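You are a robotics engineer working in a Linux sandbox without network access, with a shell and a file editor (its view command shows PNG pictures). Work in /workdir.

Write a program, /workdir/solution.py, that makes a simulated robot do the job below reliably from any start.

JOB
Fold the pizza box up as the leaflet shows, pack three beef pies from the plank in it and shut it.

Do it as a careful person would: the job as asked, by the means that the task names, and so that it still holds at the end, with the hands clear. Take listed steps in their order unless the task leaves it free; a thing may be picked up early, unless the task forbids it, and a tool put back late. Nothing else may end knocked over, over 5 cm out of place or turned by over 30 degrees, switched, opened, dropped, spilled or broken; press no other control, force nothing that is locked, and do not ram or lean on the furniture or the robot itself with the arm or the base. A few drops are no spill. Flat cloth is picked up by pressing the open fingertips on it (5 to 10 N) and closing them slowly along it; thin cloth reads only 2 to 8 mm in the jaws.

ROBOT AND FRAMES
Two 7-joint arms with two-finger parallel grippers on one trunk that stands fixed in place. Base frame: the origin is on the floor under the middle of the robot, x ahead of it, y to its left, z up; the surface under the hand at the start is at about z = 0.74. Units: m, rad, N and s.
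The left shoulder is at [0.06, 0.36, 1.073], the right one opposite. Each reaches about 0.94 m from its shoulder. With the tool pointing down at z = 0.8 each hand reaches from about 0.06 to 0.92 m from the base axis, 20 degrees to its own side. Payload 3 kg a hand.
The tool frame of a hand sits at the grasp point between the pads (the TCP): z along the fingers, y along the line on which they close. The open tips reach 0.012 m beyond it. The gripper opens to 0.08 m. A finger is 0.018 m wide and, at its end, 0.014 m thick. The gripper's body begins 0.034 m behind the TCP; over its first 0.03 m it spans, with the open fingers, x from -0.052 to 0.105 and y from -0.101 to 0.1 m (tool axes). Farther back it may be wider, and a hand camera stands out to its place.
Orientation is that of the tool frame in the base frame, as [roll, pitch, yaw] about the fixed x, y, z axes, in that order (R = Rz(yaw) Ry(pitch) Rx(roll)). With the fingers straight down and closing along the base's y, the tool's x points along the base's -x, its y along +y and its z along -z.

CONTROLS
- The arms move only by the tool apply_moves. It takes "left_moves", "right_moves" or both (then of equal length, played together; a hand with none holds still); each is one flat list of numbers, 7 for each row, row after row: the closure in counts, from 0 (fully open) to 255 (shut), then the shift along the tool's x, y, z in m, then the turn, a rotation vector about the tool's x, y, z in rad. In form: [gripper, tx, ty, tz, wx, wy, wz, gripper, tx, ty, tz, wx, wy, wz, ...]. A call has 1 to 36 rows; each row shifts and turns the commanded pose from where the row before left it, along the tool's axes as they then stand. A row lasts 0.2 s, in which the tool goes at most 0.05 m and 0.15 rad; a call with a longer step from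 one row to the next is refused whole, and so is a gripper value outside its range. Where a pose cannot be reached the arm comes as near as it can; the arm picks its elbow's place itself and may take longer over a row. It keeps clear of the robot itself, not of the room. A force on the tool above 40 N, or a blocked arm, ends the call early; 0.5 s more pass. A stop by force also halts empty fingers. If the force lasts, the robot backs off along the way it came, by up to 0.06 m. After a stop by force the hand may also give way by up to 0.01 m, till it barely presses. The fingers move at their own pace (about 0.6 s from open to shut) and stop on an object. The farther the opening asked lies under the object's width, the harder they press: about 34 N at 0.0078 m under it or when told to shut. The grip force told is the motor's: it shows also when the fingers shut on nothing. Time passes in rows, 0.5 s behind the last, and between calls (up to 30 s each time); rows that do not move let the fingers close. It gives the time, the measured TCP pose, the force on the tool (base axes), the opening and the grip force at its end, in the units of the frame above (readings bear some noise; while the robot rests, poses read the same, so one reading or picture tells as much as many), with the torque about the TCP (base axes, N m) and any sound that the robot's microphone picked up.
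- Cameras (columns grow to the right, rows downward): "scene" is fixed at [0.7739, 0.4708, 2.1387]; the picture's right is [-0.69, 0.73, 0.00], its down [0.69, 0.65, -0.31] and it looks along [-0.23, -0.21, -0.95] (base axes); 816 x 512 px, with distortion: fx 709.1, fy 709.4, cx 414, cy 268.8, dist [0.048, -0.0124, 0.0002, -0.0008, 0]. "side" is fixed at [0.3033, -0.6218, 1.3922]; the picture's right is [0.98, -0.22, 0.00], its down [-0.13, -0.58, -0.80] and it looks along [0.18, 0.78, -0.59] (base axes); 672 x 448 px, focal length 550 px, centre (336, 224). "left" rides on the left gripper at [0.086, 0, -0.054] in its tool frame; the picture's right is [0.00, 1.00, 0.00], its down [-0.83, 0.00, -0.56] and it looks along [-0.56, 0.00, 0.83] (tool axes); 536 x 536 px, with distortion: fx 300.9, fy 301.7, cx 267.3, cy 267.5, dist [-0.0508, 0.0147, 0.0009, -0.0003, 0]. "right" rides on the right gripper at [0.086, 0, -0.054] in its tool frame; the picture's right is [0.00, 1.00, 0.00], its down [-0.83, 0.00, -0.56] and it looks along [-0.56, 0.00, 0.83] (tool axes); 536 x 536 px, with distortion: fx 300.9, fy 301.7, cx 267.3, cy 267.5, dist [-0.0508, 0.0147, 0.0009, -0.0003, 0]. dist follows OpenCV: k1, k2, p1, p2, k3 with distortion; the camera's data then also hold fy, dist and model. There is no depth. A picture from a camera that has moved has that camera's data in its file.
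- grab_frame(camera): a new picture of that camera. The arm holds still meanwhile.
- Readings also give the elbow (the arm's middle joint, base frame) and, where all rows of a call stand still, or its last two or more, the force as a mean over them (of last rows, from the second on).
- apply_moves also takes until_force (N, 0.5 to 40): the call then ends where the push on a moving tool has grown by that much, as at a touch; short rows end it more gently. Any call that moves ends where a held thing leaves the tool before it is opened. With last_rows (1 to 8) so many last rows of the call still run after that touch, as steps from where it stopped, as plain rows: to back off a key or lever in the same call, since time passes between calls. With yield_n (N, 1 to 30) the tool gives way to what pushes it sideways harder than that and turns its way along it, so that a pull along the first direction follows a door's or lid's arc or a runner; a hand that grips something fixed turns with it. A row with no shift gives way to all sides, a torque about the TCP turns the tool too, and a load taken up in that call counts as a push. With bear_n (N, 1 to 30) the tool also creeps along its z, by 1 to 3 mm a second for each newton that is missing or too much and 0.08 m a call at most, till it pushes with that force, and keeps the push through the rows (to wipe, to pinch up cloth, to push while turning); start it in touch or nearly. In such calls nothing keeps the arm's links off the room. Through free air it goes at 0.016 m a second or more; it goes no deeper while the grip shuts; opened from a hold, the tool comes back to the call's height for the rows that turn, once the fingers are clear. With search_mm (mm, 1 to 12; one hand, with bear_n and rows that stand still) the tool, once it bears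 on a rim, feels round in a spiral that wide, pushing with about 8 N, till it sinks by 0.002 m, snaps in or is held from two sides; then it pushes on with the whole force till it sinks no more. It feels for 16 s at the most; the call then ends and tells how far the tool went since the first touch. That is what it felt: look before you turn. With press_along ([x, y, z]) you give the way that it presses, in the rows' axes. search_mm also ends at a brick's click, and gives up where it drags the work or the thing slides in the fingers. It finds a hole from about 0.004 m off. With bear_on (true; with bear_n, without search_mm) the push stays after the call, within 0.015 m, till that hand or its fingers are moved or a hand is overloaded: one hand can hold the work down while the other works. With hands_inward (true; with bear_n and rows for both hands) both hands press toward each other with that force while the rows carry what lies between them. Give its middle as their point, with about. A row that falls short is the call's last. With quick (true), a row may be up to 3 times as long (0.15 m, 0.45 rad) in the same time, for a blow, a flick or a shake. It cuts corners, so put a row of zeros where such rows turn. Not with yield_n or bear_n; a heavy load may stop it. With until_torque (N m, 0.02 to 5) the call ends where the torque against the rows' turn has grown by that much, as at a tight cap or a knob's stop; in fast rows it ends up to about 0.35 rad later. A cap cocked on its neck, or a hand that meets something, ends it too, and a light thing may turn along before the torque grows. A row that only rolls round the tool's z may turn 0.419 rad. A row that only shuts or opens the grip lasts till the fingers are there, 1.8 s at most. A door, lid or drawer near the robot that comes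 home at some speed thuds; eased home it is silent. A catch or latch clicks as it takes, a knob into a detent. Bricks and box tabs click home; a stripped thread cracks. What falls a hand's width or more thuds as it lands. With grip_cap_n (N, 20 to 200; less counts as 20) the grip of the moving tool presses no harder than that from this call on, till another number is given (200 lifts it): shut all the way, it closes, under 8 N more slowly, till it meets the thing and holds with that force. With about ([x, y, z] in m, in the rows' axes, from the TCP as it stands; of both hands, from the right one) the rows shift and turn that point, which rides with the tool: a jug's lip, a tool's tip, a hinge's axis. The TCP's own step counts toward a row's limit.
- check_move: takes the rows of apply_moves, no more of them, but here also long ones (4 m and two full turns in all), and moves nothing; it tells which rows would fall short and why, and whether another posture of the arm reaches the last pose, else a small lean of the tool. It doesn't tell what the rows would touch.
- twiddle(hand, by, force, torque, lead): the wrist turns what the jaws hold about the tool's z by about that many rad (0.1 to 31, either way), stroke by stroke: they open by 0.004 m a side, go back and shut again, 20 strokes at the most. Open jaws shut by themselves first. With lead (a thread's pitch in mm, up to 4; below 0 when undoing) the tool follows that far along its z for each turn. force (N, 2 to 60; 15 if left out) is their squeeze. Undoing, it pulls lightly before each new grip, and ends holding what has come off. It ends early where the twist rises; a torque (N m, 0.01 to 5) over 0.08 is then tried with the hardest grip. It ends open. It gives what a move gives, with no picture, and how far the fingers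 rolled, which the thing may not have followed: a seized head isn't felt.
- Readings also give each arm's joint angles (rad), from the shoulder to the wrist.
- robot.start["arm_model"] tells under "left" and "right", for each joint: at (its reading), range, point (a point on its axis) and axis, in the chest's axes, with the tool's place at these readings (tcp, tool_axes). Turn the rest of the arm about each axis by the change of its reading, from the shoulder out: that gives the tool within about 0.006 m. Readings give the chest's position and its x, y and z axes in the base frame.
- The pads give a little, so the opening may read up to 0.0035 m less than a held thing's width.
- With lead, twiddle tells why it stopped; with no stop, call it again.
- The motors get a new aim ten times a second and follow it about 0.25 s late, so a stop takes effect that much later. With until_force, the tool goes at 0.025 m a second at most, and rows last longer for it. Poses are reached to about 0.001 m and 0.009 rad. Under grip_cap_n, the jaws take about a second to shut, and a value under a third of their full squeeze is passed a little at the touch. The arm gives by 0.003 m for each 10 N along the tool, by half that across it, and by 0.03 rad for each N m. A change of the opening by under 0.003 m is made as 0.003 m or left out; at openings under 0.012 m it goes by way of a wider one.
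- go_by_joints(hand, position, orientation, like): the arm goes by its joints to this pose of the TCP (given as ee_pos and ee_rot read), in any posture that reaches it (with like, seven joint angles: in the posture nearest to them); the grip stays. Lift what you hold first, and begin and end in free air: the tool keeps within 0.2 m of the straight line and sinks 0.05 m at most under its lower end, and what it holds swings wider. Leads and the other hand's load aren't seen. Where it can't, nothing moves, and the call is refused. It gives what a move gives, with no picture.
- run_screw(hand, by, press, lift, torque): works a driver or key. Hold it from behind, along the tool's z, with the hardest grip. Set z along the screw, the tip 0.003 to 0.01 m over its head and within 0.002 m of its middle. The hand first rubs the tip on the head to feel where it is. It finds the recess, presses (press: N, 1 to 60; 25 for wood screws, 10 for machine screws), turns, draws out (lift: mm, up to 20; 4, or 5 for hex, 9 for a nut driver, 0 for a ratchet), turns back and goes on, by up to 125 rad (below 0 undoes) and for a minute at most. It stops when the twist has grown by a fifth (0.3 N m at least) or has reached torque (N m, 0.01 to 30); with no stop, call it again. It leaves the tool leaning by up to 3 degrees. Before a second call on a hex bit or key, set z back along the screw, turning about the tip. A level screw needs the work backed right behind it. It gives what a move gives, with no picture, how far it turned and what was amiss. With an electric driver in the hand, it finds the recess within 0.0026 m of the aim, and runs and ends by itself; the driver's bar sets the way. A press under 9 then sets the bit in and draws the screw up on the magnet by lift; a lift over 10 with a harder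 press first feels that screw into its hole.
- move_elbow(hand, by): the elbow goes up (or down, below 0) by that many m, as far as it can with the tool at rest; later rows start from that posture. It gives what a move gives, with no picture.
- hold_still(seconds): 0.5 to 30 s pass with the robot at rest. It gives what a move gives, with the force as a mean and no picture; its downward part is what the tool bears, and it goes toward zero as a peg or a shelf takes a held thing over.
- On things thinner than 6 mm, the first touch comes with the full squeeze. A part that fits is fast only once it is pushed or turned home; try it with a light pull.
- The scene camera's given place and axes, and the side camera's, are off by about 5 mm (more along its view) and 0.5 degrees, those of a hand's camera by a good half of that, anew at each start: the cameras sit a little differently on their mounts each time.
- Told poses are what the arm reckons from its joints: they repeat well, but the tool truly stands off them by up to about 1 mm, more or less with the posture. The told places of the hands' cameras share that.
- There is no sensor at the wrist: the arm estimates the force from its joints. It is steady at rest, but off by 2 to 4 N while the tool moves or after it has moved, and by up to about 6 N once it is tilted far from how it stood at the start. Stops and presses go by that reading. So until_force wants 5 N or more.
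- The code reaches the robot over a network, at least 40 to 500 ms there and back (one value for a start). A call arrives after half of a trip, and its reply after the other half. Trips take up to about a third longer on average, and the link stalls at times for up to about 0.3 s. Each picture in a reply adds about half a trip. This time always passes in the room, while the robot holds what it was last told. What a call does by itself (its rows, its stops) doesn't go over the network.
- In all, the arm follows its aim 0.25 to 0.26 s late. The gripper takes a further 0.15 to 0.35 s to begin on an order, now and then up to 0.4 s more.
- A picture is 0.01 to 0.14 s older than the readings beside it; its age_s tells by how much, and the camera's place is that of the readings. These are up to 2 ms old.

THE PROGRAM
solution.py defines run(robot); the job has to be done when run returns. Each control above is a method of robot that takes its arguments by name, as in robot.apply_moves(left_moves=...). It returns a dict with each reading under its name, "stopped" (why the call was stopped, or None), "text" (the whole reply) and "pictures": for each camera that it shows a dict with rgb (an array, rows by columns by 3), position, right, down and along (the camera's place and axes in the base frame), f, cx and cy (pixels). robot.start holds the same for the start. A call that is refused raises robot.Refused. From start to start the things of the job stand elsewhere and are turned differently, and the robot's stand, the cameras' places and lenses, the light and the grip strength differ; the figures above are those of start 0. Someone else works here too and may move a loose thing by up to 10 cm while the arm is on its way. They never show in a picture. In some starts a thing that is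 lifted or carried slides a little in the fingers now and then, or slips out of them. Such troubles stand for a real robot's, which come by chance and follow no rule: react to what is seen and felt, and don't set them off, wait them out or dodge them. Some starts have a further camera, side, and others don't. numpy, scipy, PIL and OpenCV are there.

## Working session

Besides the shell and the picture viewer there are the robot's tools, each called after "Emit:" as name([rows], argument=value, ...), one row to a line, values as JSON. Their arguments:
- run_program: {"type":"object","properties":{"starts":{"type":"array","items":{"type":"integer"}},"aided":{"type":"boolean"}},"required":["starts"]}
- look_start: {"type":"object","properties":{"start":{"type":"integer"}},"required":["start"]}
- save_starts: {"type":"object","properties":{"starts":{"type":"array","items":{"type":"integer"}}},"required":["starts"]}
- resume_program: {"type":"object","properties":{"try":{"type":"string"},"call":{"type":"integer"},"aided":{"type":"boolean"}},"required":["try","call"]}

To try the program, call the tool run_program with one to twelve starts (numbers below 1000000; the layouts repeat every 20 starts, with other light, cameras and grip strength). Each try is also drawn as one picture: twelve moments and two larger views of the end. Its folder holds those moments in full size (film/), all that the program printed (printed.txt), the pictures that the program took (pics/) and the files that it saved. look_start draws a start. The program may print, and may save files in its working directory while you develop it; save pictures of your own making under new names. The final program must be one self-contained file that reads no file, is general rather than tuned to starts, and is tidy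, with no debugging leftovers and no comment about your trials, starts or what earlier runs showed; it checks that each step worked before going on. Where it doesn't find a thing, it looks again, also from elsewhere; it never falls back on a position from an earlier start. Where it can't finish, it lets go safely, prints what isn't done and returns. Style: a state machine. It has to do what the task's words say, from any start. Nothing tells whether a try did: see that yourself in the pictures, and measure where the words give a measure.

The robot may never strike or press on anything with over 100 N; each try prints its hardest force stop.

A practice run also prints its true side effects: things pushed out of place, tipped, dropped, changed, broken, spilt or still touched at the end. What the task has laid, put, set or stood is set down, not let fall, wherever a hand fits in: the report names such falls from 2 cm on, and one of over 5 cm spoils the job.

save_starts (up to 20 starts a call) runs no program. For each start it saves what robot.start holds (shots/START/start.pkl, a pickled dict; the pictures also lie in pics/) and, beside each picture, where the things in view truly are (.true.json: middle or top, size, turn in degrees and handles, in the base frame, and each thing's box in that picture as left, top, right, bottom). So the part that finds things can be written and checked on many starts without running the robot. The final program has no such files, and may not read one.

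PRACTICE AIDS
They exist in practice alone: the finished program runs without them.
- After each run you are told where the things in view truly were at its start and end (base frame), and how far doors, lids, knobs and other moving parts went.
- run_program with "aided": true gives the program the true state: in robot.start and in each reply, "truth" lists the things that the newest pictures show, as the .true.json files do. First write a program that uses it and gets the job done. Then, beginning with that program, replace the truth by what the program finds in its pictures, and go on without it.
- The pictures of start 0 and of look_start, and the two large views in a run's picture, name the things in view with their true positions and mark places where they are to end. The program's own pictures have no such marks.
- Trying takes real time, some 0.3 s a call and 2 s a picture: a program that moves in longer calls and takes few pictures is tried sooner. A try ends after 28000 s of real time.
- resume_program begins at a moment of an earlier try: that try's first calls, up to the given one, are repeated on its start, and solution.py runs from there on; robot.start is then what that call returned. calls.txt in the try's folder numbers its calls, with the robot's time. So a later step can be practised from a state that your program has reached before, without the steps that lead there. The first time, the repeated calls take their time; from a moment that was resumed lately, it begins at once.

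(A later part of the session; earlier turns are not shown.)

```bash
cd /workdir; cat src/a_head.py src/b_arms.py; cat src/x_truth.py; cat dev/mk2.sh dev/rs.py dev/rp.py; cat /tmp/t4.py
```

```text
"""Fold a pizza box as its leaflet shows, pack three pies in it and shut it.

Lengths are in mm and angles in degrees. The box frame has its origin on the table under the middle of the
box's floor, u across the box (away from the robot), v toward the front wall and z up.
"""
import re
from functools import partial

import cv2
import numpy as np
from scipy.spatial.transform import Rotation

HANDS = ('left', 'right')
SHOULDER = {'left': (60.0, 360.0), 'right': (60.0, -360.0)}
TABLE_Z = 740.0
UP = np.array([0.0, 0.0, 1.0])
TIP = 12.0              # the fingertips reach this far beyond the TCP
FINGER_HALF = 9.0       # half the width of a finger
FINGER_THICK = 14.0

CARD = 3.0
SIDE_HINGE, SIDE_DEPTH = 91.5, 47.5
EAR_HINGE = 93.2
WALL_HINGE, WALL_HEIGHT = 96.5, 48.3
TOP_WIDTH, INNER_DEPTH = 6.7, 45.0
LID_LENGTH = 183.2
WING_HINGE, WING_DEPTH = 87.1, 38.0
FLAP_DEPTH = 37.5
FLAP_HINGE = WALL_HINGE + WALL_HEIGHT + LID_LENGTH
FLAT = 10.0             # a flap that stands lower gives a finger nothing to get under
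PIE_RADIUS, PIE_HEIGHT, PLANK = 28.0, 28.0, 12.0
SIDE = {1: 'far', -1: 'near'}
END = {1: 'front', -1: 'back'}


def vec(*values):
    return np.array(values, float)


def sin(angle):
    return np.sin(np.radians(angle))


def cos(angle):
    return np.cos(np.radians(angle))


def turn(rotation_vector):
    """The matrix of a rotation vector given in degrees."""
    return Rotation.from_rotvec(np.radians(rotation_vector)).as_matrix()


def tool(yaw, lean=(0, 0)):
    """Fingers down. At yaw 0 the camera is on the robot's side; the wrist leans toward (u, v) by `lean`."""
    return turn((-lean[1], lean[0], 0)) @ turn((0, 0, yaw)) @ np.diag([-1.0, 1.0, -1.0])


class Trouble(Exception):
    """A step could not go on as planned."""


class OutOfReach(Trouble):
    """An arm came only near its aim."""


class Frame:
    """A place and heading on the table."""

    def __init__(self, x=0.0, y=0.0, heading=0.0):
        self.origin = vec(x, y, TABLE_Z)
        self.heading = heading
        self.axes = turn((0, 0, heading))

    def to_base(self, points):
        return np.asarray(points, float) @ self.axes.T + self.origin

    def from_base(self, points):
        return (np.asarray(points, float) - self.origin) @ self.axes


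class Arms:
    """Moves the hands through waypoints (place, orientation, opening) given in a frame on the table.

    A waypoint may leave out its last entries or hold None: these stay as they are.
    """

    def __init__(self, robot):
        self.robot = robot
        self.reply = robot.start
        self.frame = Frame()
        self.clicks = 0
        self.aim = {hand: self.measured(hand) for hand in HANDS}
        self.opening = {hand: min(80.0, self.width(hand)) for hand in HANDS}
        self.trail = {hand: [] for hand in HANDS}       # the poses passed since the hand was last in free air

    def measured(self, hand):
        return (1000 * vec(*self.reply[hand + '_ee_pos']),
                Rotation.from_euler('xyz', self.reply[hand + '_ee_rot']).as_matrix())

    def place(self, hand):
        return self.frame.from_base(self.measured(hand)[0])

    def aimed(self, hand):
        place, axes = self.aim[hand]
        return self.frame.from_base(place), self.frame.axes.T @ axes

    def yaw(self, hand):
        axes = self.aimed(hand)[1]
        return np.degrees(np.arctan2(-axes[0, 1], axes[1, 1]))

    def give(self, hand):
        """How far the hand is pushed off its aim."""
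        return self.place(hand) - self.aimed(hand)[0]

    def force(self, hand):
        return np.linalg.norm(self.reply[hand + '_contact_force'])

    def width(self, hand):
        return 1000 * self.reply[hand + '_grip_width']

    def grip_force(self, hand):
        return self.reply[hand + '_gripper_force']

    def _take(self, reply):
        self.reply = reply
        heard = [line for line in reply['text'].splitlines() if 'heard' in line]
        self.clicks += sum(line.count('click') for line in heard)

    def _filled(self, hand, way):
        (place, axes), opening, full = self.aim[hand], self.opening[hand], []
        for point in [way] if isinstance(way, tuple) else way:
            p, r, w = point + (None,) * (3 - len(point))
            place = place if p is None else self.frame.to_base(p)
            axes = axes if r is None else self.frame.axes @ r
            opening = opening if w is None else w
            full.append((place, axes, opening))
        return full

    def move(self, ways, step=40.0, swing=7.5):
        """Play the hands' ways together, in rows of at most `step` mm and `swing` degrees."""
        ways = {hand: self._filled(hand, way) for hand, way in ways.items()}
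        poses = {hand: [self.aim[hand] + (self.opening[hand],)] for hand in ways}
        for index in range(max(map(len, ways.values()))):
            legs = {}
            for hand, way in ways.items():
                (p0, r0, _), (p1, r1, opening) = poses[hand][-1], way[min(index, len(way) - 1)]
                legs[hand] = p0, r0, p1 - p0, Rotation.from_matrix(r0.T @ r1).as_rotvec(degrees=True), opening
            size = max(max(np.linalg.norm(leg[2]) / step, np.linalg.norm(leg[3]) / swing) for leg in legs.values())
            count = max(1, int(np.ceil(size - 1e-6)))
            for hand, (p0, r0, shift, spin, opening) in legs.items():
                poses[hand] += [(p0 + shift * k / count, r0 @ turn(spin * k / count), opening)
                                for k in range(1, count + 1)]
        for first in range(0, len(next(iter(poses.values()))) - 1, 36):
            self._play({hand: chain[first:first + 37] for hand, chain in poses.items()})

    def _play(self, chains):
        rows = {}
        for hand, chain in chains.items():
            rows[hand + '_moves'] = [
                float(value) for (p0, r0, _), (p1, r1, opening) in zip(chain, chain[1:])
                for value in (round(255 * (1 - opening / 80)), *(r0.T @ (p1 - p0) / 1000),
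                              *Rotation.from_matrix(r0.T @ r1).as_rotvec())]
        self._take(self.robot.apply_moves(**rows))
        why = self.reply['stopped'] or ('out of reach' if 'out of reach' in self.reply['text'] else None)
        for hand, chain in chains.items():
            self.aim[hand] = self.measured(hand) if why else chain[-1][:2]
            reached = np.argmin([np.linalg.norm(pose[0] - self.aim[hand][0]) for pose in chain]) if why else len(chain) - 1
            self.opening[hand] = chain[reached][2]
            self.trail[hand] += chain[:reached]
        if why and 'left the tool' not in why:
            raise Trouble(why) if self.reply['stopped'] else OutOfReach(why)
        if why and len(chain) > 2:      # a light touch sets this stop off too; the eyes tell what is held
            row = min(max(2, int(re.search(r'row (\d+)', why + ' row 2').group(1))), len(chain) - 1)
            self.move({hand: self._waypoints(chain[row:]) for hand, chain in chains.items()})

    def _waypoints(self, poses):
        return [(self.frame.from_base(place), self.frame.axes.T @ axes, opening) for place, axes, opening in poses]

    def fly(self, ways, **pace):
        """Move through free air, and reckon on from where the hands arrive."""
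        try:
            self.move(ways, **pace)
        finally:
            for hand in ways:
                self.trail[hand] = []
        for hand in ways:
            place, axes = self.measured(hand)
            astray = Rotation.from_matrix(axes.T @ self.aim[hand][1]).magnitude() > 0.015
            self.aim[hand] = place, axes if astray else self.aim[hand][1]

    def trust_heights(self):
        for hand, (place, axes) in self.aim.items():
            self.aim[hand] = vec(*place[:2], self.measured(hand)[0][2]), axes

    def back_out(self, distance=15):
        """Retrace the last bit of the hands' ways, to take the load off."""
        ways = {}
        for hand, trail in self.trail.items():
            far = [i for i, pose in enumerate(trail) if np.linalg.norm(pose[0] - self.aim[hand][0]) > distance]
            way = trail[far[-1] if far else 0:][::-1]
            if way:
                ways[hand] = self._waypoints(way)
        if ways:
            self.fly(ways)

    def grip(self, hand, opening):
        self.move({hand: [(None, None, opening)] * 4})

    def wait(self, seconds):
        self._take(self.robot.hold_still(seconds=seconds))

    def elbow_aside(self, hand):
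        reach = self.measured(hand)[0][:2] - SHOULDER[hand]
        elbow = 1000 * vec(*self.reply[hand + '_elbow'][:2]) - SHOULDER[hand]
        return abs(reach[0] * elbow[1] - reach[1] * elbow[0]) / np.linalg.norm(reach)

    def lift_elbows(self, limit=40):
        """Bring back elbows that have swung aside, where they could meet the room."""
        for hand in HANDS:
            if self.elbow_aside(hand) > limit:
                self._take(self.robot.move_elbow(hand=hand, by=0.3))
                self.aim[hand] = self.measured(hand)

    def swing(self, hand, place, axes):
        """Go by the joints to a pose in free air, if the arm can, and arrive with the elbow in the arm's plane.

        Close to the shoulder the elbow has to give way to one side; it is sent inward, away from the room.
        """
        place, axes = self.frame.to_base(place), self.frame.axes @ axes
        mirror, reach = (-1 if hand == 'left' else 1), place[:2] - SHOULDER[hand]
        bearing, yaw = np.arctan2(reach[1], reach[0]), np.arctan2(-axes[0, 1], axes[1, 1])
        twist = float(np.linalg.norm(reach) < 335)
        try:
            self._take(self.robot.go_by_joints(
                hand=hand, position=list(place / 1000), orientation=list(Rotation.from_matrix(axes).as_euler('xyz')),
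                like=[mirror * bearing - twist, -twist / 2, twist, 2.3, 0, 0.9, mirror * (bearing - yaw)]))
        except self.robot.Refused:
            return
        self.aim[hand] = self.measured(hand)
        if self.reply['stopped']:
            raise Trouble(self.reply['stopped'])

    def untwist(self, hand):
        """High in free air, take out of the arm the twist that builds up as it moves and would swing the elbow."""
        if abs(self.reply[hand + '_joint angles'][2]) > 0.3 and self.place(hand)[2] > 180:
            self.swing(hand, *self.aimed(hand))

    def press(self, hand, u, v, axes, opening, depth, hover=110):
        """Set the fingertips on flat card and aim `depth` below it."""
        corners = [(x, y, TIP) for x in (-FINGER_HALF, FINGER_HALF)
                   for y in (-opening / 2 - FINGER_THICK, opening / 2 + FINGER_THICK)]
        touch = CARD - min((axes @ corner)[2] for corner in corners)
        self.fly({hand: [(vec(u, v, hover), axes, opening), (vec(u, v, touch + 8),), (vec(u, v, touch + 3),)]})
        self.move({hand: (vec(u, v, touch - depth),)}, step=2.5)
        if abs(self.give(hand)[2] - depth) > 3.5:
            raise Trouble('the fingertips did not come down on flat card')

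    def feel_table(self, poses):
        """Touch the table at waypoints that are reckoned to lie on it; tells how much higher each hand finds it."""
        self.fly({hand: [(place + height * UP, *rest) for height in (70, 8, 3, 3)] for hand, (place, *rest) in poses.items()})
        self.move({hand: [(pose[0] - 2.5 * UP,)] * 2 for hand, pose in poses.items()}, step=1)
        level = {hand: self.give(hand)[2] - 2.5 for hand in poses}
        if max(level.values()) > 1.8:
            raise Trouble('a finger did not come down on the bare table')
        return {hand: height if height > -1.6 else 0.0 for hand, height in level.items()}     # else beyond its edge

    def rise(self, hand, height=110):
        place, _ = self.aimed(hand)
        self.fly({hand: [(place + 6 * UP,), (place + 14 * UP,), (vec(*place[:2], max(height, place[2] + 14)),)]})


# ---------------- development only: perception from the truth, logs and data
import pickle
np.set_printoptions(precision=1, suppress=True, linewidth=200)
_LOG = open('log.txt', 'w')
def log(*a): print(*a, file=_LOG, flush=True)
NAMES = {'left side':'far side','right side':'near side','left front ear':'far front ear','right front ear':'near front ear','left back ear':'far back ear','right back ear':'near back ear','front wall':'front','wall top':'top','inner wall':'inner','back wall':'back','lid':'lid','left lid wing':'far wing','right lid wing':'near wing','lid flap':'flap'}
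SHORT = {'far side':'fS','near side':'nS','far front ear':'fFe','near front ear':'nFe','far back ear':'fBe','near back ear':'nBe','far wing':'fW','near wing':'nW'}
def show(angle, prev=None): return ' '.join('%s=%.0f'%(SHORT.get(k,k),v) for k,v in angle.items() if abs(v-(prev or {}).get(k,0))>1.5)
class TBox:
    def __init__(s, frame, angle): s.frame, s.angle = frame, dict(angle)
_ANG = {}
def true_state(things, old=None):
    T = {t['name'].replace('pizza box ',''): t for t in things}
    angle = dict(old.angle) if old else {k: 0.0 for k in NAMES.values()}
    angle.update(_ANG); angle.update({NAMES[k]: t['now'] for k, t in T.items() if k in NAMES})
    _ANG.update(angle)
    if 'pizza box' not in T: return TBox(old.frame if old else None, angle)
    t = T['pizza box']; th = (t['yaw']+360) % 360-180; A = [(0,0)]; P = [t['centre'][:2]]
    ref = {'left side':(91.5,0),'right side':(-91.5,0),'back wall':(0,-96.5),'front wall':(0,96.5)}
    if abs(angle['back']) < 1:
        ref['lid'] = (0,-144.8)
        if abs(angle['lid']) < 1: ref.update({'left lid wing':(87.1,-236.3),'right lid wing':(-87.1,-236.3),'lid flap':(0,-328)})
    for k, q in ref.items():
        if k in T: A.append(q); P.append(T[k]['pivot'][:2])
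    A = np.array(A,float); P = np.array(P)*1000
    if len(A) > 3:
        a = A-A.mean(0); p = P-P.mean(0); th = np.degrees(np.arctan2((a[:,0]*p[:,1]-a[:,1]*p[:,0]).sum(), (a*p).sum()))
    return TBox(Frame(*(P.mean(0)-turn((0,0,th))[:2,:2]@A.mean(0)), th), angle)
def true_pies(things):
    out = []
    for t in things:
        if t['name'] == 'beef pie' and all(np.linalg.norm(vec(*t['centre'])*1000-p) > 10 for p in out): out.append(vec(*t['centre'])*1000)
    return out
DATA = []; _NOW = [0]
_Eyes = Eyes; _STEP = ['']
class Eyes(_Eyes):
    n = 0; state = None
    def picture(s, hand):
        r = s.robot.grab_frame(camera=hand); p = r['pictures'][hand]; v = View(hand, p, s.mounts[hand])
        v.raw = dict({k: x for k, x in p.items() if k != 'rgb'}, truth=r.get('truth', []), name=hand, n=s.n); s.n += 1
        return v
    def note(s, tag, views, box, **more):
        things = [t for v in views for t in v.raw['truth']]; old = getattr(s, 'seen', None); line = '%-13s t=%.0f '%(tag, _NOW[0])
        line += 'box %.0f %.0f %.1f '%tuple(box.state[:3])+show(box.angle, old and old.angle) if box else 'NOT SEEN'
        d = dict(tag=tag, views=[v.raw for v in views], seen=box and box.state, mounts={h: m.copy() for h, m in s.mounts.items()}, **more)
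        if things:
            st = s.state = true_state(things, s.state)
            if st.frame: d.update(pose=(*st.frame.origin[:2], st.frame.heading), angle=dict(st.angle), pies=true_pies(things))
            if box and st.frame:
                e = box.state[:3]-d['pose']; bad = ['%s=%.0f'%(SHORT.get(k,k), a) for k, a in st.angle.items() if abs(a-box.angle[k]) > (2 if k == 'lid' else 9 if 'ear' in k else 5.5)]
                if bad or np.abs(e*(1,1,3)).max() > 2.2: line += ' !TRUE %s '%e+' '.join(bad)
        s.seen = box or old; DATA.append(d); pickle.dump(DATA, open('data.pkl', 'wb')); log(line)
    def track(s, box, views, usual, fixed):
        new = _Eyes.track(s, box, views, usual, fixed); s.note(_STEP[0], views, new, before=box.state, usual=usual, fixed=fixed); return new
    def calibrate(s, box, views):
        new = _Eyes.calibrate(s, box, views); s.note('calib', views, new); return new
    def search(s, shape, views):
        new = _Eyes.search(s, shape, views)
        if new is None or _NOW[0] > 15: s.note('search', views, new, before=shape.state)
        return new
    def pies(s, views, known):
        out = _Eyes.pies(views, known); T = true_pies([t for v in views for t in v.raw['truth']])
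        if _STEP[0] in ('pack', 'find_pies'): print('   pies', *[p.round(0) for p in out], 'true', *T, file=_TRACE)
        return out
_untwist0 = Arms.untwist
def _untwist(s, hand):
    t, q = s.reply['time'], s.reply[hand+'_joint angles'][2]; _untwist0(s, hand)
    if s.reply['time'] > t: print('   untwist', hand, '%.1f -> %.1f in %.1f s'%(q, s.reply[hand+'_joint angles'][2], s.reply['time']-t), s.reply['stopped'], file=_TRACE)
Arms.untwist = _untwist
_swing0 = Arms.swing
def _swing(s, hand, *a):
    _swing0(s, hand, *a); _trace(s, [hand], 'swing ')
Arms.swing = _swing
_attempt = Job.attempt
def _att(s, state, action):
    _STEP[0] = state; return _attempt(s, state, action)
Job.attempt = _att
def _swivel(s, h):
    d = s.measured(h)[0][:2]-SHOULDER[h]; e = 1000*vec(*s.reply[h+'_elbow'][:2])-SHOULDER[h]
    return (d[0]*e[1]-d[1]*e[0])/np.linalg.norm(d)
_TRACE = open('trace.txt', 'w'); _take0 = Arms._take; _play0 = Arms._play
def _trace(s, hands, mark=''):
    import sys
    _NOW[0] = s.reply['time']; f = sys._getframe(1); names = []
    while f: names.append(f.f_code.co_name); f = f.f_back
    who = '/'.join([n for n in names if n not in ('_trace','_play','move','fly','run','<module>','_run_code','_run_module_code','run_path','_run_module_as_main','<genexpr>')][:2])
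    ang = {NAMES[k]: t['now'] for t in s.reply.get('truth', []) for k in [t['name'].replace('pizza box ','')] if k in NAMES}
    _ANG.update(ang); prev = getattr(s, '_ang', {}); ch = show(ang, prev); s._ang = {**prev, **{k: v for k, v in ang.items() if abs(v-prev.get(k,0)) > 1.5}}
    line = '%s%.0f %s '%(mark, s.reply['time'], who)+' '.join('%s%s e%s F%s w%.1f g%.0f'%(h[0], s.place(h).round(0), s.give(h), (s.frame.axes.T@vec(*s.reply[h+'_contact_force'])).round(0), s.width(h), s.grip_force(h)) for h in hands)+' elb %.0f %.0f y%.0f q3 %.1f %.1f '%(_swivel(s,'left'), _swivel(s,'right'), 1000*s.reply['left_elbow'][1], s.reply['left_joint angles'][2], s.reply['right_joint angles'][2])+ch
    line = line.replace('. ',' ').replace('.]',']').replace('[ ','[').replace('[ ','[').replace('  ',' ').replace('  ',' ')
    print(line, file=_TRACE, flush=True); return line
def _play(s, chains):
    try: _play0(s, chains)
    except Trouble:
        log(_trace(s, chains, 'STOP ')); log('   ', (s.reply['stopped'] or '')[:110], *_extra(s)); raise
    _trace(s, chains)
    if _extra(s): log('  NOTE t=%.0f'%s.reply['time'], *_extra(s))
def _extra(s): return [l[:200] for l in s.reply['text'].split('\n') if l.strip() and not l.startswith(('left_','right_','time','chest','stop','hardest')) and 'joints allow' not in l]
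Arms._play = _play
_let_go0 = Job.let_go
def _let_go(s):
    import sys
    log('  TROUBLE', str(sys.exc_info()[1])[:80]); _let_go0(s); s._troubles = getattr(s, '_troubles', 0)+1
    if s._troubles >= MAX_TROUBLES: raise SystemExit
Job.let_go = _let_go
MAX_TROUBLES = 5
_run0 = run
def run(robot):
    try: _run0(robot)
    except SystemExit: pass
#!/bin/bash
# dev build: the program plus logs; "final" builds the program alone
cd /workdir; python - "$1" <<'PY'
import sys
parts = [open('src/%s.py' % n).read().strip('\n') for n in 'a_head b_arms c_model d_eyes e_fold f_job'.split()]
if sys.argv[1] != 'final': parts += [open('src/x_truth.py').read()] + ([open(sys.argv[1]).read()] if sys.argv[1] else [])
open('solution.py', 'w').write('\n\n\n'.join(parts) + '\n')
PY
python -m py_compile solution.py
"""rs.py RUN TAG[:k] [extra.py] : builds solution.py so that it resumes after the k-th look with that tag; prints the call"""
import sys, pickle, re, subprocess, numpy as np
run = '/workdir/runs/'+sys.argv[1]; tag, _, k = sys.argv[2].partition(':')
D = pickle.load(open(run+'/data.pkl','rb')); idx = [i for i, d in enumerate(D) if d['tag'] == tag][int(k or -1)]; d = D[idx]
grabs = [l for l in open(run+'/calls.txt') if 'grab_frame' in l]; lines = open(run+'/calls.txt').read().splitlines()
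call = int(re.match(r'\s*(\d+)', grabs[d['views'][-1]['n']]).group(1))
while 'grab_frame' in [l for l in lines if re.match(r'\s*%d\b'%call, l)][0]: call -= 1
pies = [list(p) for p in D[0]['pies']] if D[0].get('pies') else []
if tag in ('pack', 'shut', 'press') and d.get('pies'): pies = [list(p) for p in d['pies']]
locked = d['angle']['front'] > 85 and d['angle']['inner'] > 90
src = '''
def _find(self):
    self.take_box(Box(%r)); self.eyes.mounts = {h: np.array(m) for h, m in %r.items()}; self.calibrated = True
    self.clicks_before_roll = %r; self.work_x = %r; self.pies = [np.array(p) for p in %r]; Job.find = _find0
_find0 = Job.find; Job.find = _find
''' % ([float(x) for x in d['seen']], {h: [float(x) for x in m] for h, m in d['mounts'].items()}, -2 if locked else None, float(d['seen'][0]), [[float(x) for x in p] for p in pies])
open('/tmp/rs_extra.py','w').write(src + (open(sys.argv[3]).read() if len(sys.argv) > 3 else ''))
subprocess.run(['/workdir/dev/mk2.sh','/tmp/rs_extra.py']); print('call', call, np.round(d['seen']))
"""replay helpers for unaided runs"""
import sys, json, glob, numpy as np, cv2, importlib
sys.path.insert(0,'/workdir'); import solution as S
from PIL import Image
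np.set_printoptions(precision=1, suppress=True, linewidth=200)
def files(run): return [f[:-4] for f in sorted(glob.glob('/workdir/runs/%s/pics/*.png'%run)) if '/000_' not in f]
def load(f, eyes):
    j=json.load(open(f+'.json')); j['rgb']=np.array(Image.open(f+'.png').convert('RGB')); h=f.split('_')[-1]; return S.View(h, j, eyes.mounts[h])
def calibrated(run):
    eyes=S.Eyes(None); F=files(run); v=[load(f,eyes) for f in F[:8]]
    box=eyes.search(S.Box(np.zeros(len(S.COORDINATES))), v[:2]); eyes.calibrate(box, v); return eyes, F
def show(b): return 'None' if b is None else '%s '%b.state[:3]+' '.join('%s=%.1f'%(k,v) for k,v in b.angle.items() if k not in S.Job.LOCKED)
__import__('sys').path.insert(0,'/workdir/dev')
from rp import *
eyes,F=calibrated('134_start211')
box=S.Box(np.zeros(len(S.COORDINATES))).having({'x':557,'y':-19,'heading':2,'back':35,'lid':6,'flap':101,**S.both('wing',43),**S.both('back ear',91),**S.Job.LOCKED})
src = '''
def _find(self):
    self.take_box(Box(%r)); self.eyes.mounts = {h: np.array(m) for h, m in %r.items()}; self.calibrated = True
    self.clicks_before_roll = -2; self.work_x = 555.0; self.pies = [np.array(p) for p in [[578.,461,766],[774.,460,766]]]; Job.find = _find0
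_find0 = Job.find; Job.find = _find
''' % ([float(x) for x in box.state], {h: [float(x) for x in m] for h, m in eyes.mounts.items()})
open('/tmp/rs_extra.py','w').write(src)
```

```bash
cd /workdir; cat src/c_model.py src/d_eyes.py; ls runs | tail -30
```

```text
def card_layout():
    """The creases (name: parent, hinge, outward) and the convex pieces (crease, outline) of the flat card."""
    def across(*half):
        return list(half) + [(-u, v) for u, v in reversed(half)]

    top, inner, lid = WALL_HINGE + WALL_HEIGHT, WALL_HINGE + WALL_HEIGHT + TOP_WIDTH, -WALL_HINGE - WALL_HEIGHT
    creases = {'front': (None, (0, WALL_HINGE), (0, 1)), 'top': ('front', (0, top), (0, 1)),
               'inner': ('top', (0, inner), (0, 1)), 'back': (None, (0, -WALL_HINGE), (0, -1)),
               'lid': ('back', (0, lid), (0, -1)), 'flap': ('lid', (0, -FLAP_HINGE), (0, -1))}
    pieces = [(None, across((SIDE_HINGE, -WALL_HINGE), (SIDE_HINGE, WALL_HINGE))),
              ('front', across((93, WALL_HINGE), (93, top))), ('top', across((89, top), (89, inner))),
              ('inner', across((88.5, inner), (85.5, inner + INNER_DEPTH))),
              ('back', across((91, -WALL_HINGE), (91, lid))), ('lid', across((WING_HINGE, lid), (WING_HINGE, -FLAP_HINGE))),
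              ('flap', across((81, -FLAP_HINGE), (70, -FLAP_HINGE - FLAP_DEPTH - 0.3)))]
    for s, side in SIDE.items():
        creases[f'{side} side'] = None, (s * SIDE_HINGE, 0), (s, 0)
        creases[f'{side} wing'] = 'lid', (s * WING_HINGE, 0), (s, 0)
        half = [(f'{side} side', [(SIDE_HINGE, -95), (138.7, -95), (138.7, 95), (SIDE_HINGE, 95)]),
                (f'{side} wing', [(WING_HINGE, -151.5), (96, -154.5), (103, -160), (111, -169), (119, -181),
                                  (125.3, -194), (125.3, -305), (WING_HINGE, -320)]),
                ('inner', [(35, inner + INNER_DEPTH), (68, inner + INNER_DEPTH), (67, 200), (36, 200)])]
        for e, tip in ((1, 152.7), (-1, 148.8)):
            creases[f'{side} {END[e]} ear'] = f'{side} side', (0, e * EAR_HINGE), (0, e)
            half.append((f'{side} {END[e]} ear', [(u, e * v) for u, v in (
                (94, EAR_HINGE), (136.7, EAR_HINGE), (136.7, tip - 19), (127.5, tip), (94, tip))]))
        pieces += [(name, [(s * u, v) for u, v in outline]) for name, outline in half]
    return creases, pieces


CREASES, PIECES = card_layout()
PRISMS = [np.array([(u, v, z) for z in (0, CARD) for u, v in outline], float) for _, outline in PIECES]
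SPANS = [slice(end - len(prism), end) for prism, end in zip(PRISMS, np.cumsum([len(prism) for prism in PRISMS]))]
COORDINATES = ['x', 'y', 'heading', *CREASES]


class Box:
    """The card's place on the table and the angles of its creases, as one vector in the order of COORDINATES."""

    def __init__(self, state):
        self.state = np.array(state, float)
        self.frame = Frame(*state[:3])
        self.angle = dict(zip(CREASES, self.state[3:]))

    def having(self, values):
        return Box([values.get(name, value) for name, value in zip(COORDINATES, self.state)])

    def corners(self):
        """The corners of all pieces in the base frame, the outer face's before the inner face's."""
        poses = {None: (self.frame.axes, self.frame.origin)}
        for name, (parent, hinge, (a, b)) in CREASES.items():
            (axes, origin), pivot = poses[parent], vec(*hinge, CARD / 2)
            bend = cv2.Rodrigues(np.radians(self.angle[name]) * vec(b, -a, 0))[0]
            poses[name] = axes @ bend, origin + axes @ (pivot - bend @ pivot)
        return np.concatenate([prism @ poses[name][0].T + poses[name][1] for (name, _), prism in zip(PIECES, PRISMS)])


class View:
    """A picture from a hand's camera, straightened, with its colours taken relative to the grey of the table."""

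    FINGER = ((-0.47, 0.24), (-0.33, 0.24), (-0.33, 0.58), (-0.58, 0.62), (-0.66, 0.75), (0, 0.75), (0, 1), (-1, 1),
              (-1, 0.62), (-0.68, 0.46), (-0.64, 0.24))     # where an open finger shows, in focal lengths

    def __init__(self, hand, picture, mount):
        self.hand, self.mount = hand, mount
        self.position = 1000 * vec(*picture['position'])
        self.axes = np.array([picture['right'], picture['down'], picture['along']], float)
        self.focal, self.centre = vec(picture['f'], picture.get('fy', picture['f'])), vec(picture['cx'], picture['cy'])
        matrix = np.vstack([np.c_[np.diag(self.focal), self.centre], (0, 0, 1)])
        rgb = cv2.undistort(np.ascontiguousarray(picture['rgb']), matrix, vec(*picture.get('dist', [0] * 5)))
        red, green, blue = np.log(cv2.GaussianBlur(rgb.astype(np.float32), (0, 0), 0.6) + 2).transpose(2, 0, 1)
        self.clear = np.ones(green.shape, np.uint8)
        for mirror in (1, -1):
            cv2.fillPoly(self.clear, [np.int32(np.array(self.FINGER) * (mirror, 1) * self.focal + self.centre)], 0)
        grey = (np.abs(red - green) < 0.14) & (np.abs(green - blue) < 0.14) & (green > 3.5)
        grey = grey if grey.sum() > 2000 else np.abs(green - blue) <= np.abs(green - blue).min()
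        self.yellow = green - blue - np.median((green - blue)[grey])
        self.red = red - green - np.median((red - green)[grey])
        card = np.clip(self.yellow / 0.1 - 1.6, -1, np.clip(2 - 20 * (self.red - 0.72 * self.yellow), 0, 1))
        self.card = self._halved(cv2.dilate(card, None) * self.clear)       # drawings come out a pixel too wide
        self.steps = [self._halved((np.tanh(np.abs(cv2.Sobel(green, -1, dx, 1 - dx, scale=1 / 8)) / 0.04) - 0.4) * self.clear)
                      for dx in (1, 0)]

    @staticmethod
    def _halved(image):
        return cv2.resize(image.astype(np.float32), None, fx=0.5, fy=0.5, interpolation=cv2.INTER_AREA)

    def project(self, points, mount=None):
        """Pixels of points in the base frame; `mount` is the shift and turn by which the camera sits off its place."""
        mount = self.mount if mount is None else mount
        seen = ((points - self.position) @ self.axes.T - mount[:3]) @ cv2.Rodrigues(np.radians(mount[3:]))[0]
        return np.clip(seen[..., :2] / np.maximum(seen[..., 2:], 5), -5, 5) * self.focal + self.centre

    def sample(self, image, pixels):
        return cv2.remap(image, pixels.astype(np.float32), None, cv2.INTER_LINEAR)

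    def draw(self, corners, mount=None):
        """The card as it would show at half size: one number for each face and each cut edge, 0 beside the card."""
        canvas = np.zeros(self.card.shape, np.uint8)
        pixels = np.int32(np.round((self.project(corners, mount) - 0.5) * 4))
        middles = np.array([corners[span].mean(0) for span in SPANS])
        depth = np.linalg.norm(middles - self.position, axis=1) + 1000 * (middles[:, 2] < TABLE_Z + 6)
        for index in np.argsort(-depth):
            span = SPANS[index]
            inner = (span.start + span.stop) // 2
            faces_camera = (corners[inner] - corners[span.start]) @ (self.position - middles[index]) > 0
            cv2.fillConvexPoly(canvas, cv2.convexHull(pixels[span]), 2 * int(index) + 1, shift=3)
            cv2.fillConvexPoly(canvas, pixels[inner:span.stop] if faces_camera else pixels[span.start:inner],
                               2 * int(index) + 2, shift=3)
        return canvas

    def likeness(self, corners):
        """Rewards card colour under the drawing and steps in brightness along its lines."""
        canvas = self.draw(corners)
        return float(self.card[canvas > 0].sum()
                     + 1.5 * ((self.steps[0][:, 1:] + self.steps[0][:, :-1])[canvas[:, 1:] != canvas[:, :-1]].sum()
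                              + (self.steps[1][1:] + self.steps[1][:-1])[canvas[1:] != canvas[:-1]].sum()) / 2)

    def outline(self, corners, mount):
        """Points on the card's outline as weights of the corners, their normals, and how far out the picture has them."""
        pixels, weights, normals = self.project(corners, mount), [], []
        for span in SPANS:
            hull = span.start + cv2.convexHull(np.float32(pixels[span]), returnPoints=False)[:, 0]
            for a, b in zip(hull, np.roll(hull, -1)):
                dx, dy = pixels[b] - pixels[a]
                count = int(min(np.hypot(dx, dy), 600) / 7)
                for share in (np.arange(count) + 0.5) / max(count, 1):
                    weights.append(np.bincount([a, b], [1 - share, share], len(corners)))
                    normals.append(vec(dy, -dx) / np.hypot(dx, dy))
        weights, normals = np.reshape(weights, (-1, len(corners))), np.reshape(normals, (-1, 2))
        lines = self.project(weights @ corners, mount)[:, None] + np.arange(-6, 6.5, 0.5)[:, None] * normals[:, None]
        covered = self.sample(np.float32(self.draw(corners, mount) > 0), (lines[:, 20:] - 0.5) / 2).max(1) > 0.3
        free = ~covered & (self.sample(np.float32(self.clear), lines).min(1) > 0.9)
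        solid = np.clip(self.sample(self.yellow, lines) / 0.2 - 0.3, 0, 1)[free]
        sharp = (solid[:, :3].mean(1) > 0.7) & (solid[:, -3:].mean(1) < 0.3)
        return weights[free], normals[free], np.where(sharp, solid.sum(1) / 2 - 6.25, np.nan)
class Eyes:
    """Finds the card and the pies in the pictures of the hands' cameras."""

    SHIFTS = ({'x': 1}, {'y': 1}, {'heading': 0.3}, {'heading': 0.3, 'x': -1})
    COUPLED = ({'front': 1, 'top': -1}, {'front': 1, 'inner': -2}, {'top': 1, 'inner': -1}, {'back': 1, 'lid': -1.2})

    def __init__(self, robot):
        self.robot = robot
        self.mounts = {hand: np.zeros(6) for hand in HANDS}

    def picture(self, hand):
        return View(hand, self.robot.grab_frame(camera=hand)['pictures'][hand], self.mounts[hand])

    @staticmethod
    def likeness(state, views):
        """How well the pictures show the card so; sinking into the table or bending backward counts against it."""
        corners = Box(state).corners()
        amiss = max(0, TABLE_Z - 2.5 - corners[:, 2].min()) + np.maximum(0, -6 - state[3:]).sum()
        return sum(view.likeness(corners) for view in views) - 300 * amiss

    @staticmethod
    def climb(score, state, moves, sizes):
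        """Try the moves in ever smaller steps, and keep those that raise the score."""
        ways = [vec(*[move.get(name, 0) for name in COORDINATES]) for move in moves]
        best = score(state)
        for size in sizes:
            for _ in range(6):
                before = best
                for step in [sign * size * way for way in ways for sign in (1, -1)]:
                    trial = score(state + step)
                    if trial > best:
                        best, state = trial, state + step
                if best == before:
                    break
        return state

    @staticmethod
    def refine(state, views, slack, mount_slack, groups):
        """Least squares on the card's outline. Views of one group share a correction to their camera's mount.

        Gives the state, the corrections and the share of the outline that fits.
        """
        count = len(state)
        prior = np.r_[state, np.zeros(6 * (max(groups) + 1))]
        slack = np.r_[slack, np.tile(np.repeat(mount_slack, 3), max(groups) + 1)]

        def mounts(values):
            return [view.mount + values[count + 6 * group:][:6] for view, group in zip(views, groups)]

        def reach(values):
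            corners = Box(values[:count]).corners()
            return np.concatenate([(view.project(weights @ corners, mount) * normals).sum(1)
                                   for view, mount, (weights, normals, _) in zip(views, mounts(values), outlines)])

        values = prior
        for scale in (4, 3, 2, 1, 0.7, 0.7):
            outlines = [view.outline(Box(values[:count]).corners(), mount) for view, mount in zip(views, mounts(values))]
            misses = np.concatenate([outline[2] for outline in outlines])
            here, seen = reach(values), np.isfinite(misses)
            slopes = np.array([reach(values + 0.05 * unit) - here for unit in np.eye(len(values))]).T[seen] / 0.05
            weighted = slopes.T / (1 + (misses[seen] / scale) ** 2)
            values = values + np.linalg.solve(weighted @ slopes + np.diag(slack ** -2),
                                              weighted @ misses[seen] + (prior - values) / slack ** 2)
        return values[:count], values[count:].reshape(-1, 6), np.sum(np.abs(misses[seen]) < 1.5) / max(len(misses), 60)

    def calibrate(self, box, views):
        """Learn how the cameras sit on their mounts from many views of the flat card."""
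        state, corrections, share = self.refine(box.state, views, np.r_[30, 30, 10, [0.01] * len(CREASES)], (5, 0.4),
                                                [HANDS.index(view.hand) for view in views])
        if share < 0.7:
            raise Trouble('the views of the card do not agree')
        for hand, correction in zip(HANDS, corrections):
            self.mounts[hand] += correction
        return Box(state)

    def track(self, box, views, expected, fixed):
        """Follow the card after a step that usually leaves the `expected` angles; the `fixed` ones are known."""
        box = box.having(fixed)
        usual = box.having({**expected, **fixed})
        loose = [name for name in CREASES if name not in fixed]
        worked = [name for name in loose if name in expected]
        rate, cap = np.array([(0, 0)] * 3 + [(2, 40) if name in worked else (25, 250) for name in CREASES]).T

        def score(state):
            return self.likeness(state, views) - np.minimum(rate * np.abs(state - usual.state), cap).sum()

        state = max((self.climb(score, start.state, self.SHIFTS, (24, 8, 3)) for start in [box] + [usual] * bool(worked)), key=score)
        for name in worked + loose:
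            state = max([state] + [Box(state).having({name: angle}).state for angle in range(0, 126, 5)], key=score)
        bends = [{name: 1} for name in loose] + [move for move in self.COUPLED if set(move) <= set(worked)]
        state = self.climb(score, state, bends + list(self.SHIFTS), (8, 4, 2))
        slack = [4 if name in worked else 2 if name in loose and angle else 0.01 for name, angle in Box(state).angle.items()]
        state, _, share = self.refine(state, views, np.r_[20, 20, 5, slack], (0.7, 0.1), range(len(views)))
        if Box(state).angle['lid'] > 80:    # a lid that has sunk between the walls has no outline of its own
            state = self.climb(partial(self.likeness, views=views), state, [{'lid': 1}], (4, 2, 1))
        return Box(np.r_[state[:3], np.round(state[3:], 1)]) if share > 0.75 else None

    def search(self, shape, views):
        """Look all over the table for a card that is folded like `shape` and faces roughly the same way."""
        score = partial(self.likeness, views=views)
        places = sorted((np.r_[x, y, shape.frame.heading + twist, shape.state[3:]] for twist in range(-60, 61, 20)
                         for x in range(250, 800, 50) for y in range(-350, 450, 50)), key=score, reverse=True)
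        fits = []
        while places and len(fits) < 8:
            state = self.climb(score, places[0], self.SHIFTS, (24, 10, 4))
            state, _, share = self.refine(state, views, np.r_[30, 30, 10, [0.01] * len(CREASES)], (5, 0.4), range(len(views)))
            fits.append((share * score(state), share, state))
            places = [place for place in places[1:] if np.abs((place - state)[:3] / (80, 80, 25)).max() > 1]
        _, share, state = max(fits, key=lambda fit: fit[0])
        return Box(state) if share > 0.55 else None

    @staticmethod
    def pies(views, known):
        """The middles of the pies in view, with those of the `known` ones that are out of view."""
        def near(point, others):
            return any(np.linalg.norm((point - other)[:2]) < 45 for other in others)

        cell, corner = 2.0, vec(150, -450, 0)
        grid = corner + np.dstack([*np.mgrid[:380, :620] * cell, np.full((380, 620), TABLE_Z + 31)])
        radius = cell * np.hypot(*np.mgrid[-19:20, -19:20])
        disc, ring = np.float32((radius < 26) * np.maximum(radius, 12)), np.float32((radius > 31) & (radius < 38))
        sums = np.zeros((3,) + grid.shape[:2], np.float32)
        for view in views:
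            pixels = view.project(grid)
            yellow, clear = view.sample(view.yellow, pixels), view.sample(np.float32(view.clear), pixels)
            sums += np.array([np.clip((yellow - 0.42) / 0.14, 0, 1), yellow > 0.15, np.ones_like(yellow)]) * clear
        seen = np.minimum(sums[2], 1)

        def mean(image, kernel):
            return cv2.filter2D(image / np.maximum(sums[2], 1), -1, kernel) / np.maximum(cv2.filter2D(seen, -1, kernel), 1)

        in_view = cv2.filter2D(seen, -1, disc / disc.sum())
        score, raised = (mean(sums[0], disc) - mean(sums[0], ring)) * (in_view > 0.8), mean(sums[1], ring) > 0.35
        found = []
        while score.max() > 0.5:
            peak = np.unravel_index(score.argmax(), score.shape)
            around = np.linalg.norm(grid - grid[peak], axis=2) < 45
            middle = grid[around & (score > 0.9 * score[peak])].mean(0)
            ray = middle - np.mean([view.position for view in views], axis=0)
            middle -= ray / ray[2] * PLANK * (not raised[peak])
            found.append(vec(*middle[:2], TABLE_Z + PIE_HEIGHT / 2 + PLANK * raised[peak]))
            score[around] = 0
        cells = [tuple(np.clip((pie - corner)[:2] / cell, 0, np.subtract(seen.shape, 1)).astype(int)) for pie in known]
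        return found + [pie for pie, at in zip(known, cells) if in_view[at] < 0.98 and not near(pie, found)]
133_start85
133_start90
133_start91
134_start200
134_start201
134_start202
134_start203
134_start204
134_start205
134_start206
134_start207
134_start208
134_start209
134_start210
134_start211
135_start201
135_start204
135_start208
135_start211
136_start211
137_start212
137_start213
137_start214
137_start215
137_start216
137_start217
137_start218
137_start219
137_start230
137_start231
```

```bash
cd /workdir; ls runs/137_start213 runs/137_start213/film; cat runs/137_start213/printed.txt; sed -n 35,70p runs/137_start213/calls.txt | cut -c1-200; echo; cat runs/137_start231/printed.txt; sed -n 55,95p runs/137_start231/calls.txt | cut -c1-160
```

```text
runs/137_start213:
calls.txt
film
film.png
pics
printed.txt
solution.py

runs/137_start213/film:
00_0s.png
01_25s.png
02_46s.png
03_66s.png
04_90s.png
05_116s.png
06_143s.png
07_170s.png
08_202s.png
09_241s.png
10_287s.png
11_324s.png
While folding the front ears: stopped in row 2 (left hand): the force on the tool passed its limit at 46 N (the readings are from after the stop); the commanded pose is now the measured one
While folding the front ears: stopped in row 2 (left hand): the force on the tool passed its limit at 56 N (the readings are from after the stop); the commanded pose is now the measured one
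While folding the front ears: stopped in row 2 (left hand): the force on the tool passed its limit at 50 N (the readings are from after the stop); the commanded pose is now the measured one
While folding the front ears: stopped in row 2 (left hand): the force on the tool passed its limit at 55 N (the readings are from after the stop); the commanded pose is now the measured one
While folding the front ears: stopped in row 2 (left hand): the force on the tool passed its limit at 46 N (the readings are from after the stop); the commanded pose is now the measured one
Not finished: folding the front ears did not succeed, and the steps after it are not done.
35 61.2 s apply_moves
36 61.4 s grab_frame
37 61.7 s grab_frame
38 65.7 s apply_moves
39 67.6 s apply_moves
40 69.7 s apply_moves
41 71.9 s apply_moves
42 75.6 s apply_moves
43 76.5 s apply_moves
44 78.6 s apply_moves
45 82.5 s apply_moves
46 90.2 s hold_still
47 92.7 s apply_moves
48 95.0 s apply_moves
49 98.6 s apply_moves
50 98.8 s grab_frame
51 99.1 s grab_frame
52 102.5 s apply_moves
53 102.7 s grab_frame
54 103.0 s grab_frame
55 108.0 s apply_moves
56 108.2 s grab_frame
57 108.5 s grab_frame
58 111.9 s apply_moves
59 112.9 s move_elbow
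60 113.1 s grab_frame
61 113.4 s grab_frame
62 116.2 s go_by_joints
63 118.9 s apply_moves
64 120.4 s apply_moves
65 122.3 s apply_moves
66 127.2 s apply_moves
67 134.9 s hold_still
68 137.0 s apply_moves
69 139.5 s apply_moves
70 143.1 s apply_moves

While folding the side walls: out of reach
While folding the side walls: out of reach
While letting go: out of reach
While folding the side walls: out of reach
While letting go: out of reach
While folding the side walls: out of reach
While letting go: out of reach
Not finished: folding the side walls did not succeed, and the steps after it are not done.
55 103.2 s apply_moves
56 105.1 s apply_moves
57 111.8 s apply_moves
58 112.1 s grab_frame
59 112.5 s grab_frame
60 116.0 s apply_moves
61 116.2 s grab_frame
62 116.6 s grab_frame
63 120.5 s apply_moves
64 122.5 s apply_moves
65 124.5 s apply_moves
66 126.6 s apply_moves
67 130.4 s apply_moves
68 131.5 s apply_moves
69 133.7 s apply_moves
70 138.1 s apply_moves
71 145.8 s hold_still
72 148.3 s apply_moves
73 150.8 s apply_moves
74 152.3 s move_elbow
75 156.6 s apply_moves
76 156.8 s grab_frame
77 157.2 s grab_frame
78 160.7 s apply_moves
79 161.8 s move_elbow
80 162.0 s grab_frame
81 162.5 s grab_frame
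82 167.4 s apply_moves
83 167.7 s grab_frame
84 168.1 s grab_frame
85 171.6 s apply_moves
86 172.9 s move_elbow
87 173.1 s grab_frame
88 173.5 s grab_frame
89 177.9 s apply_moves
90 181.4 s apply_moves
91 184.9 s apply_moves
92 185.2 s grab_frame
93 185.5 s grab_frame
94 189.1 s apply_moves
95 189.4 s grab_frame
```

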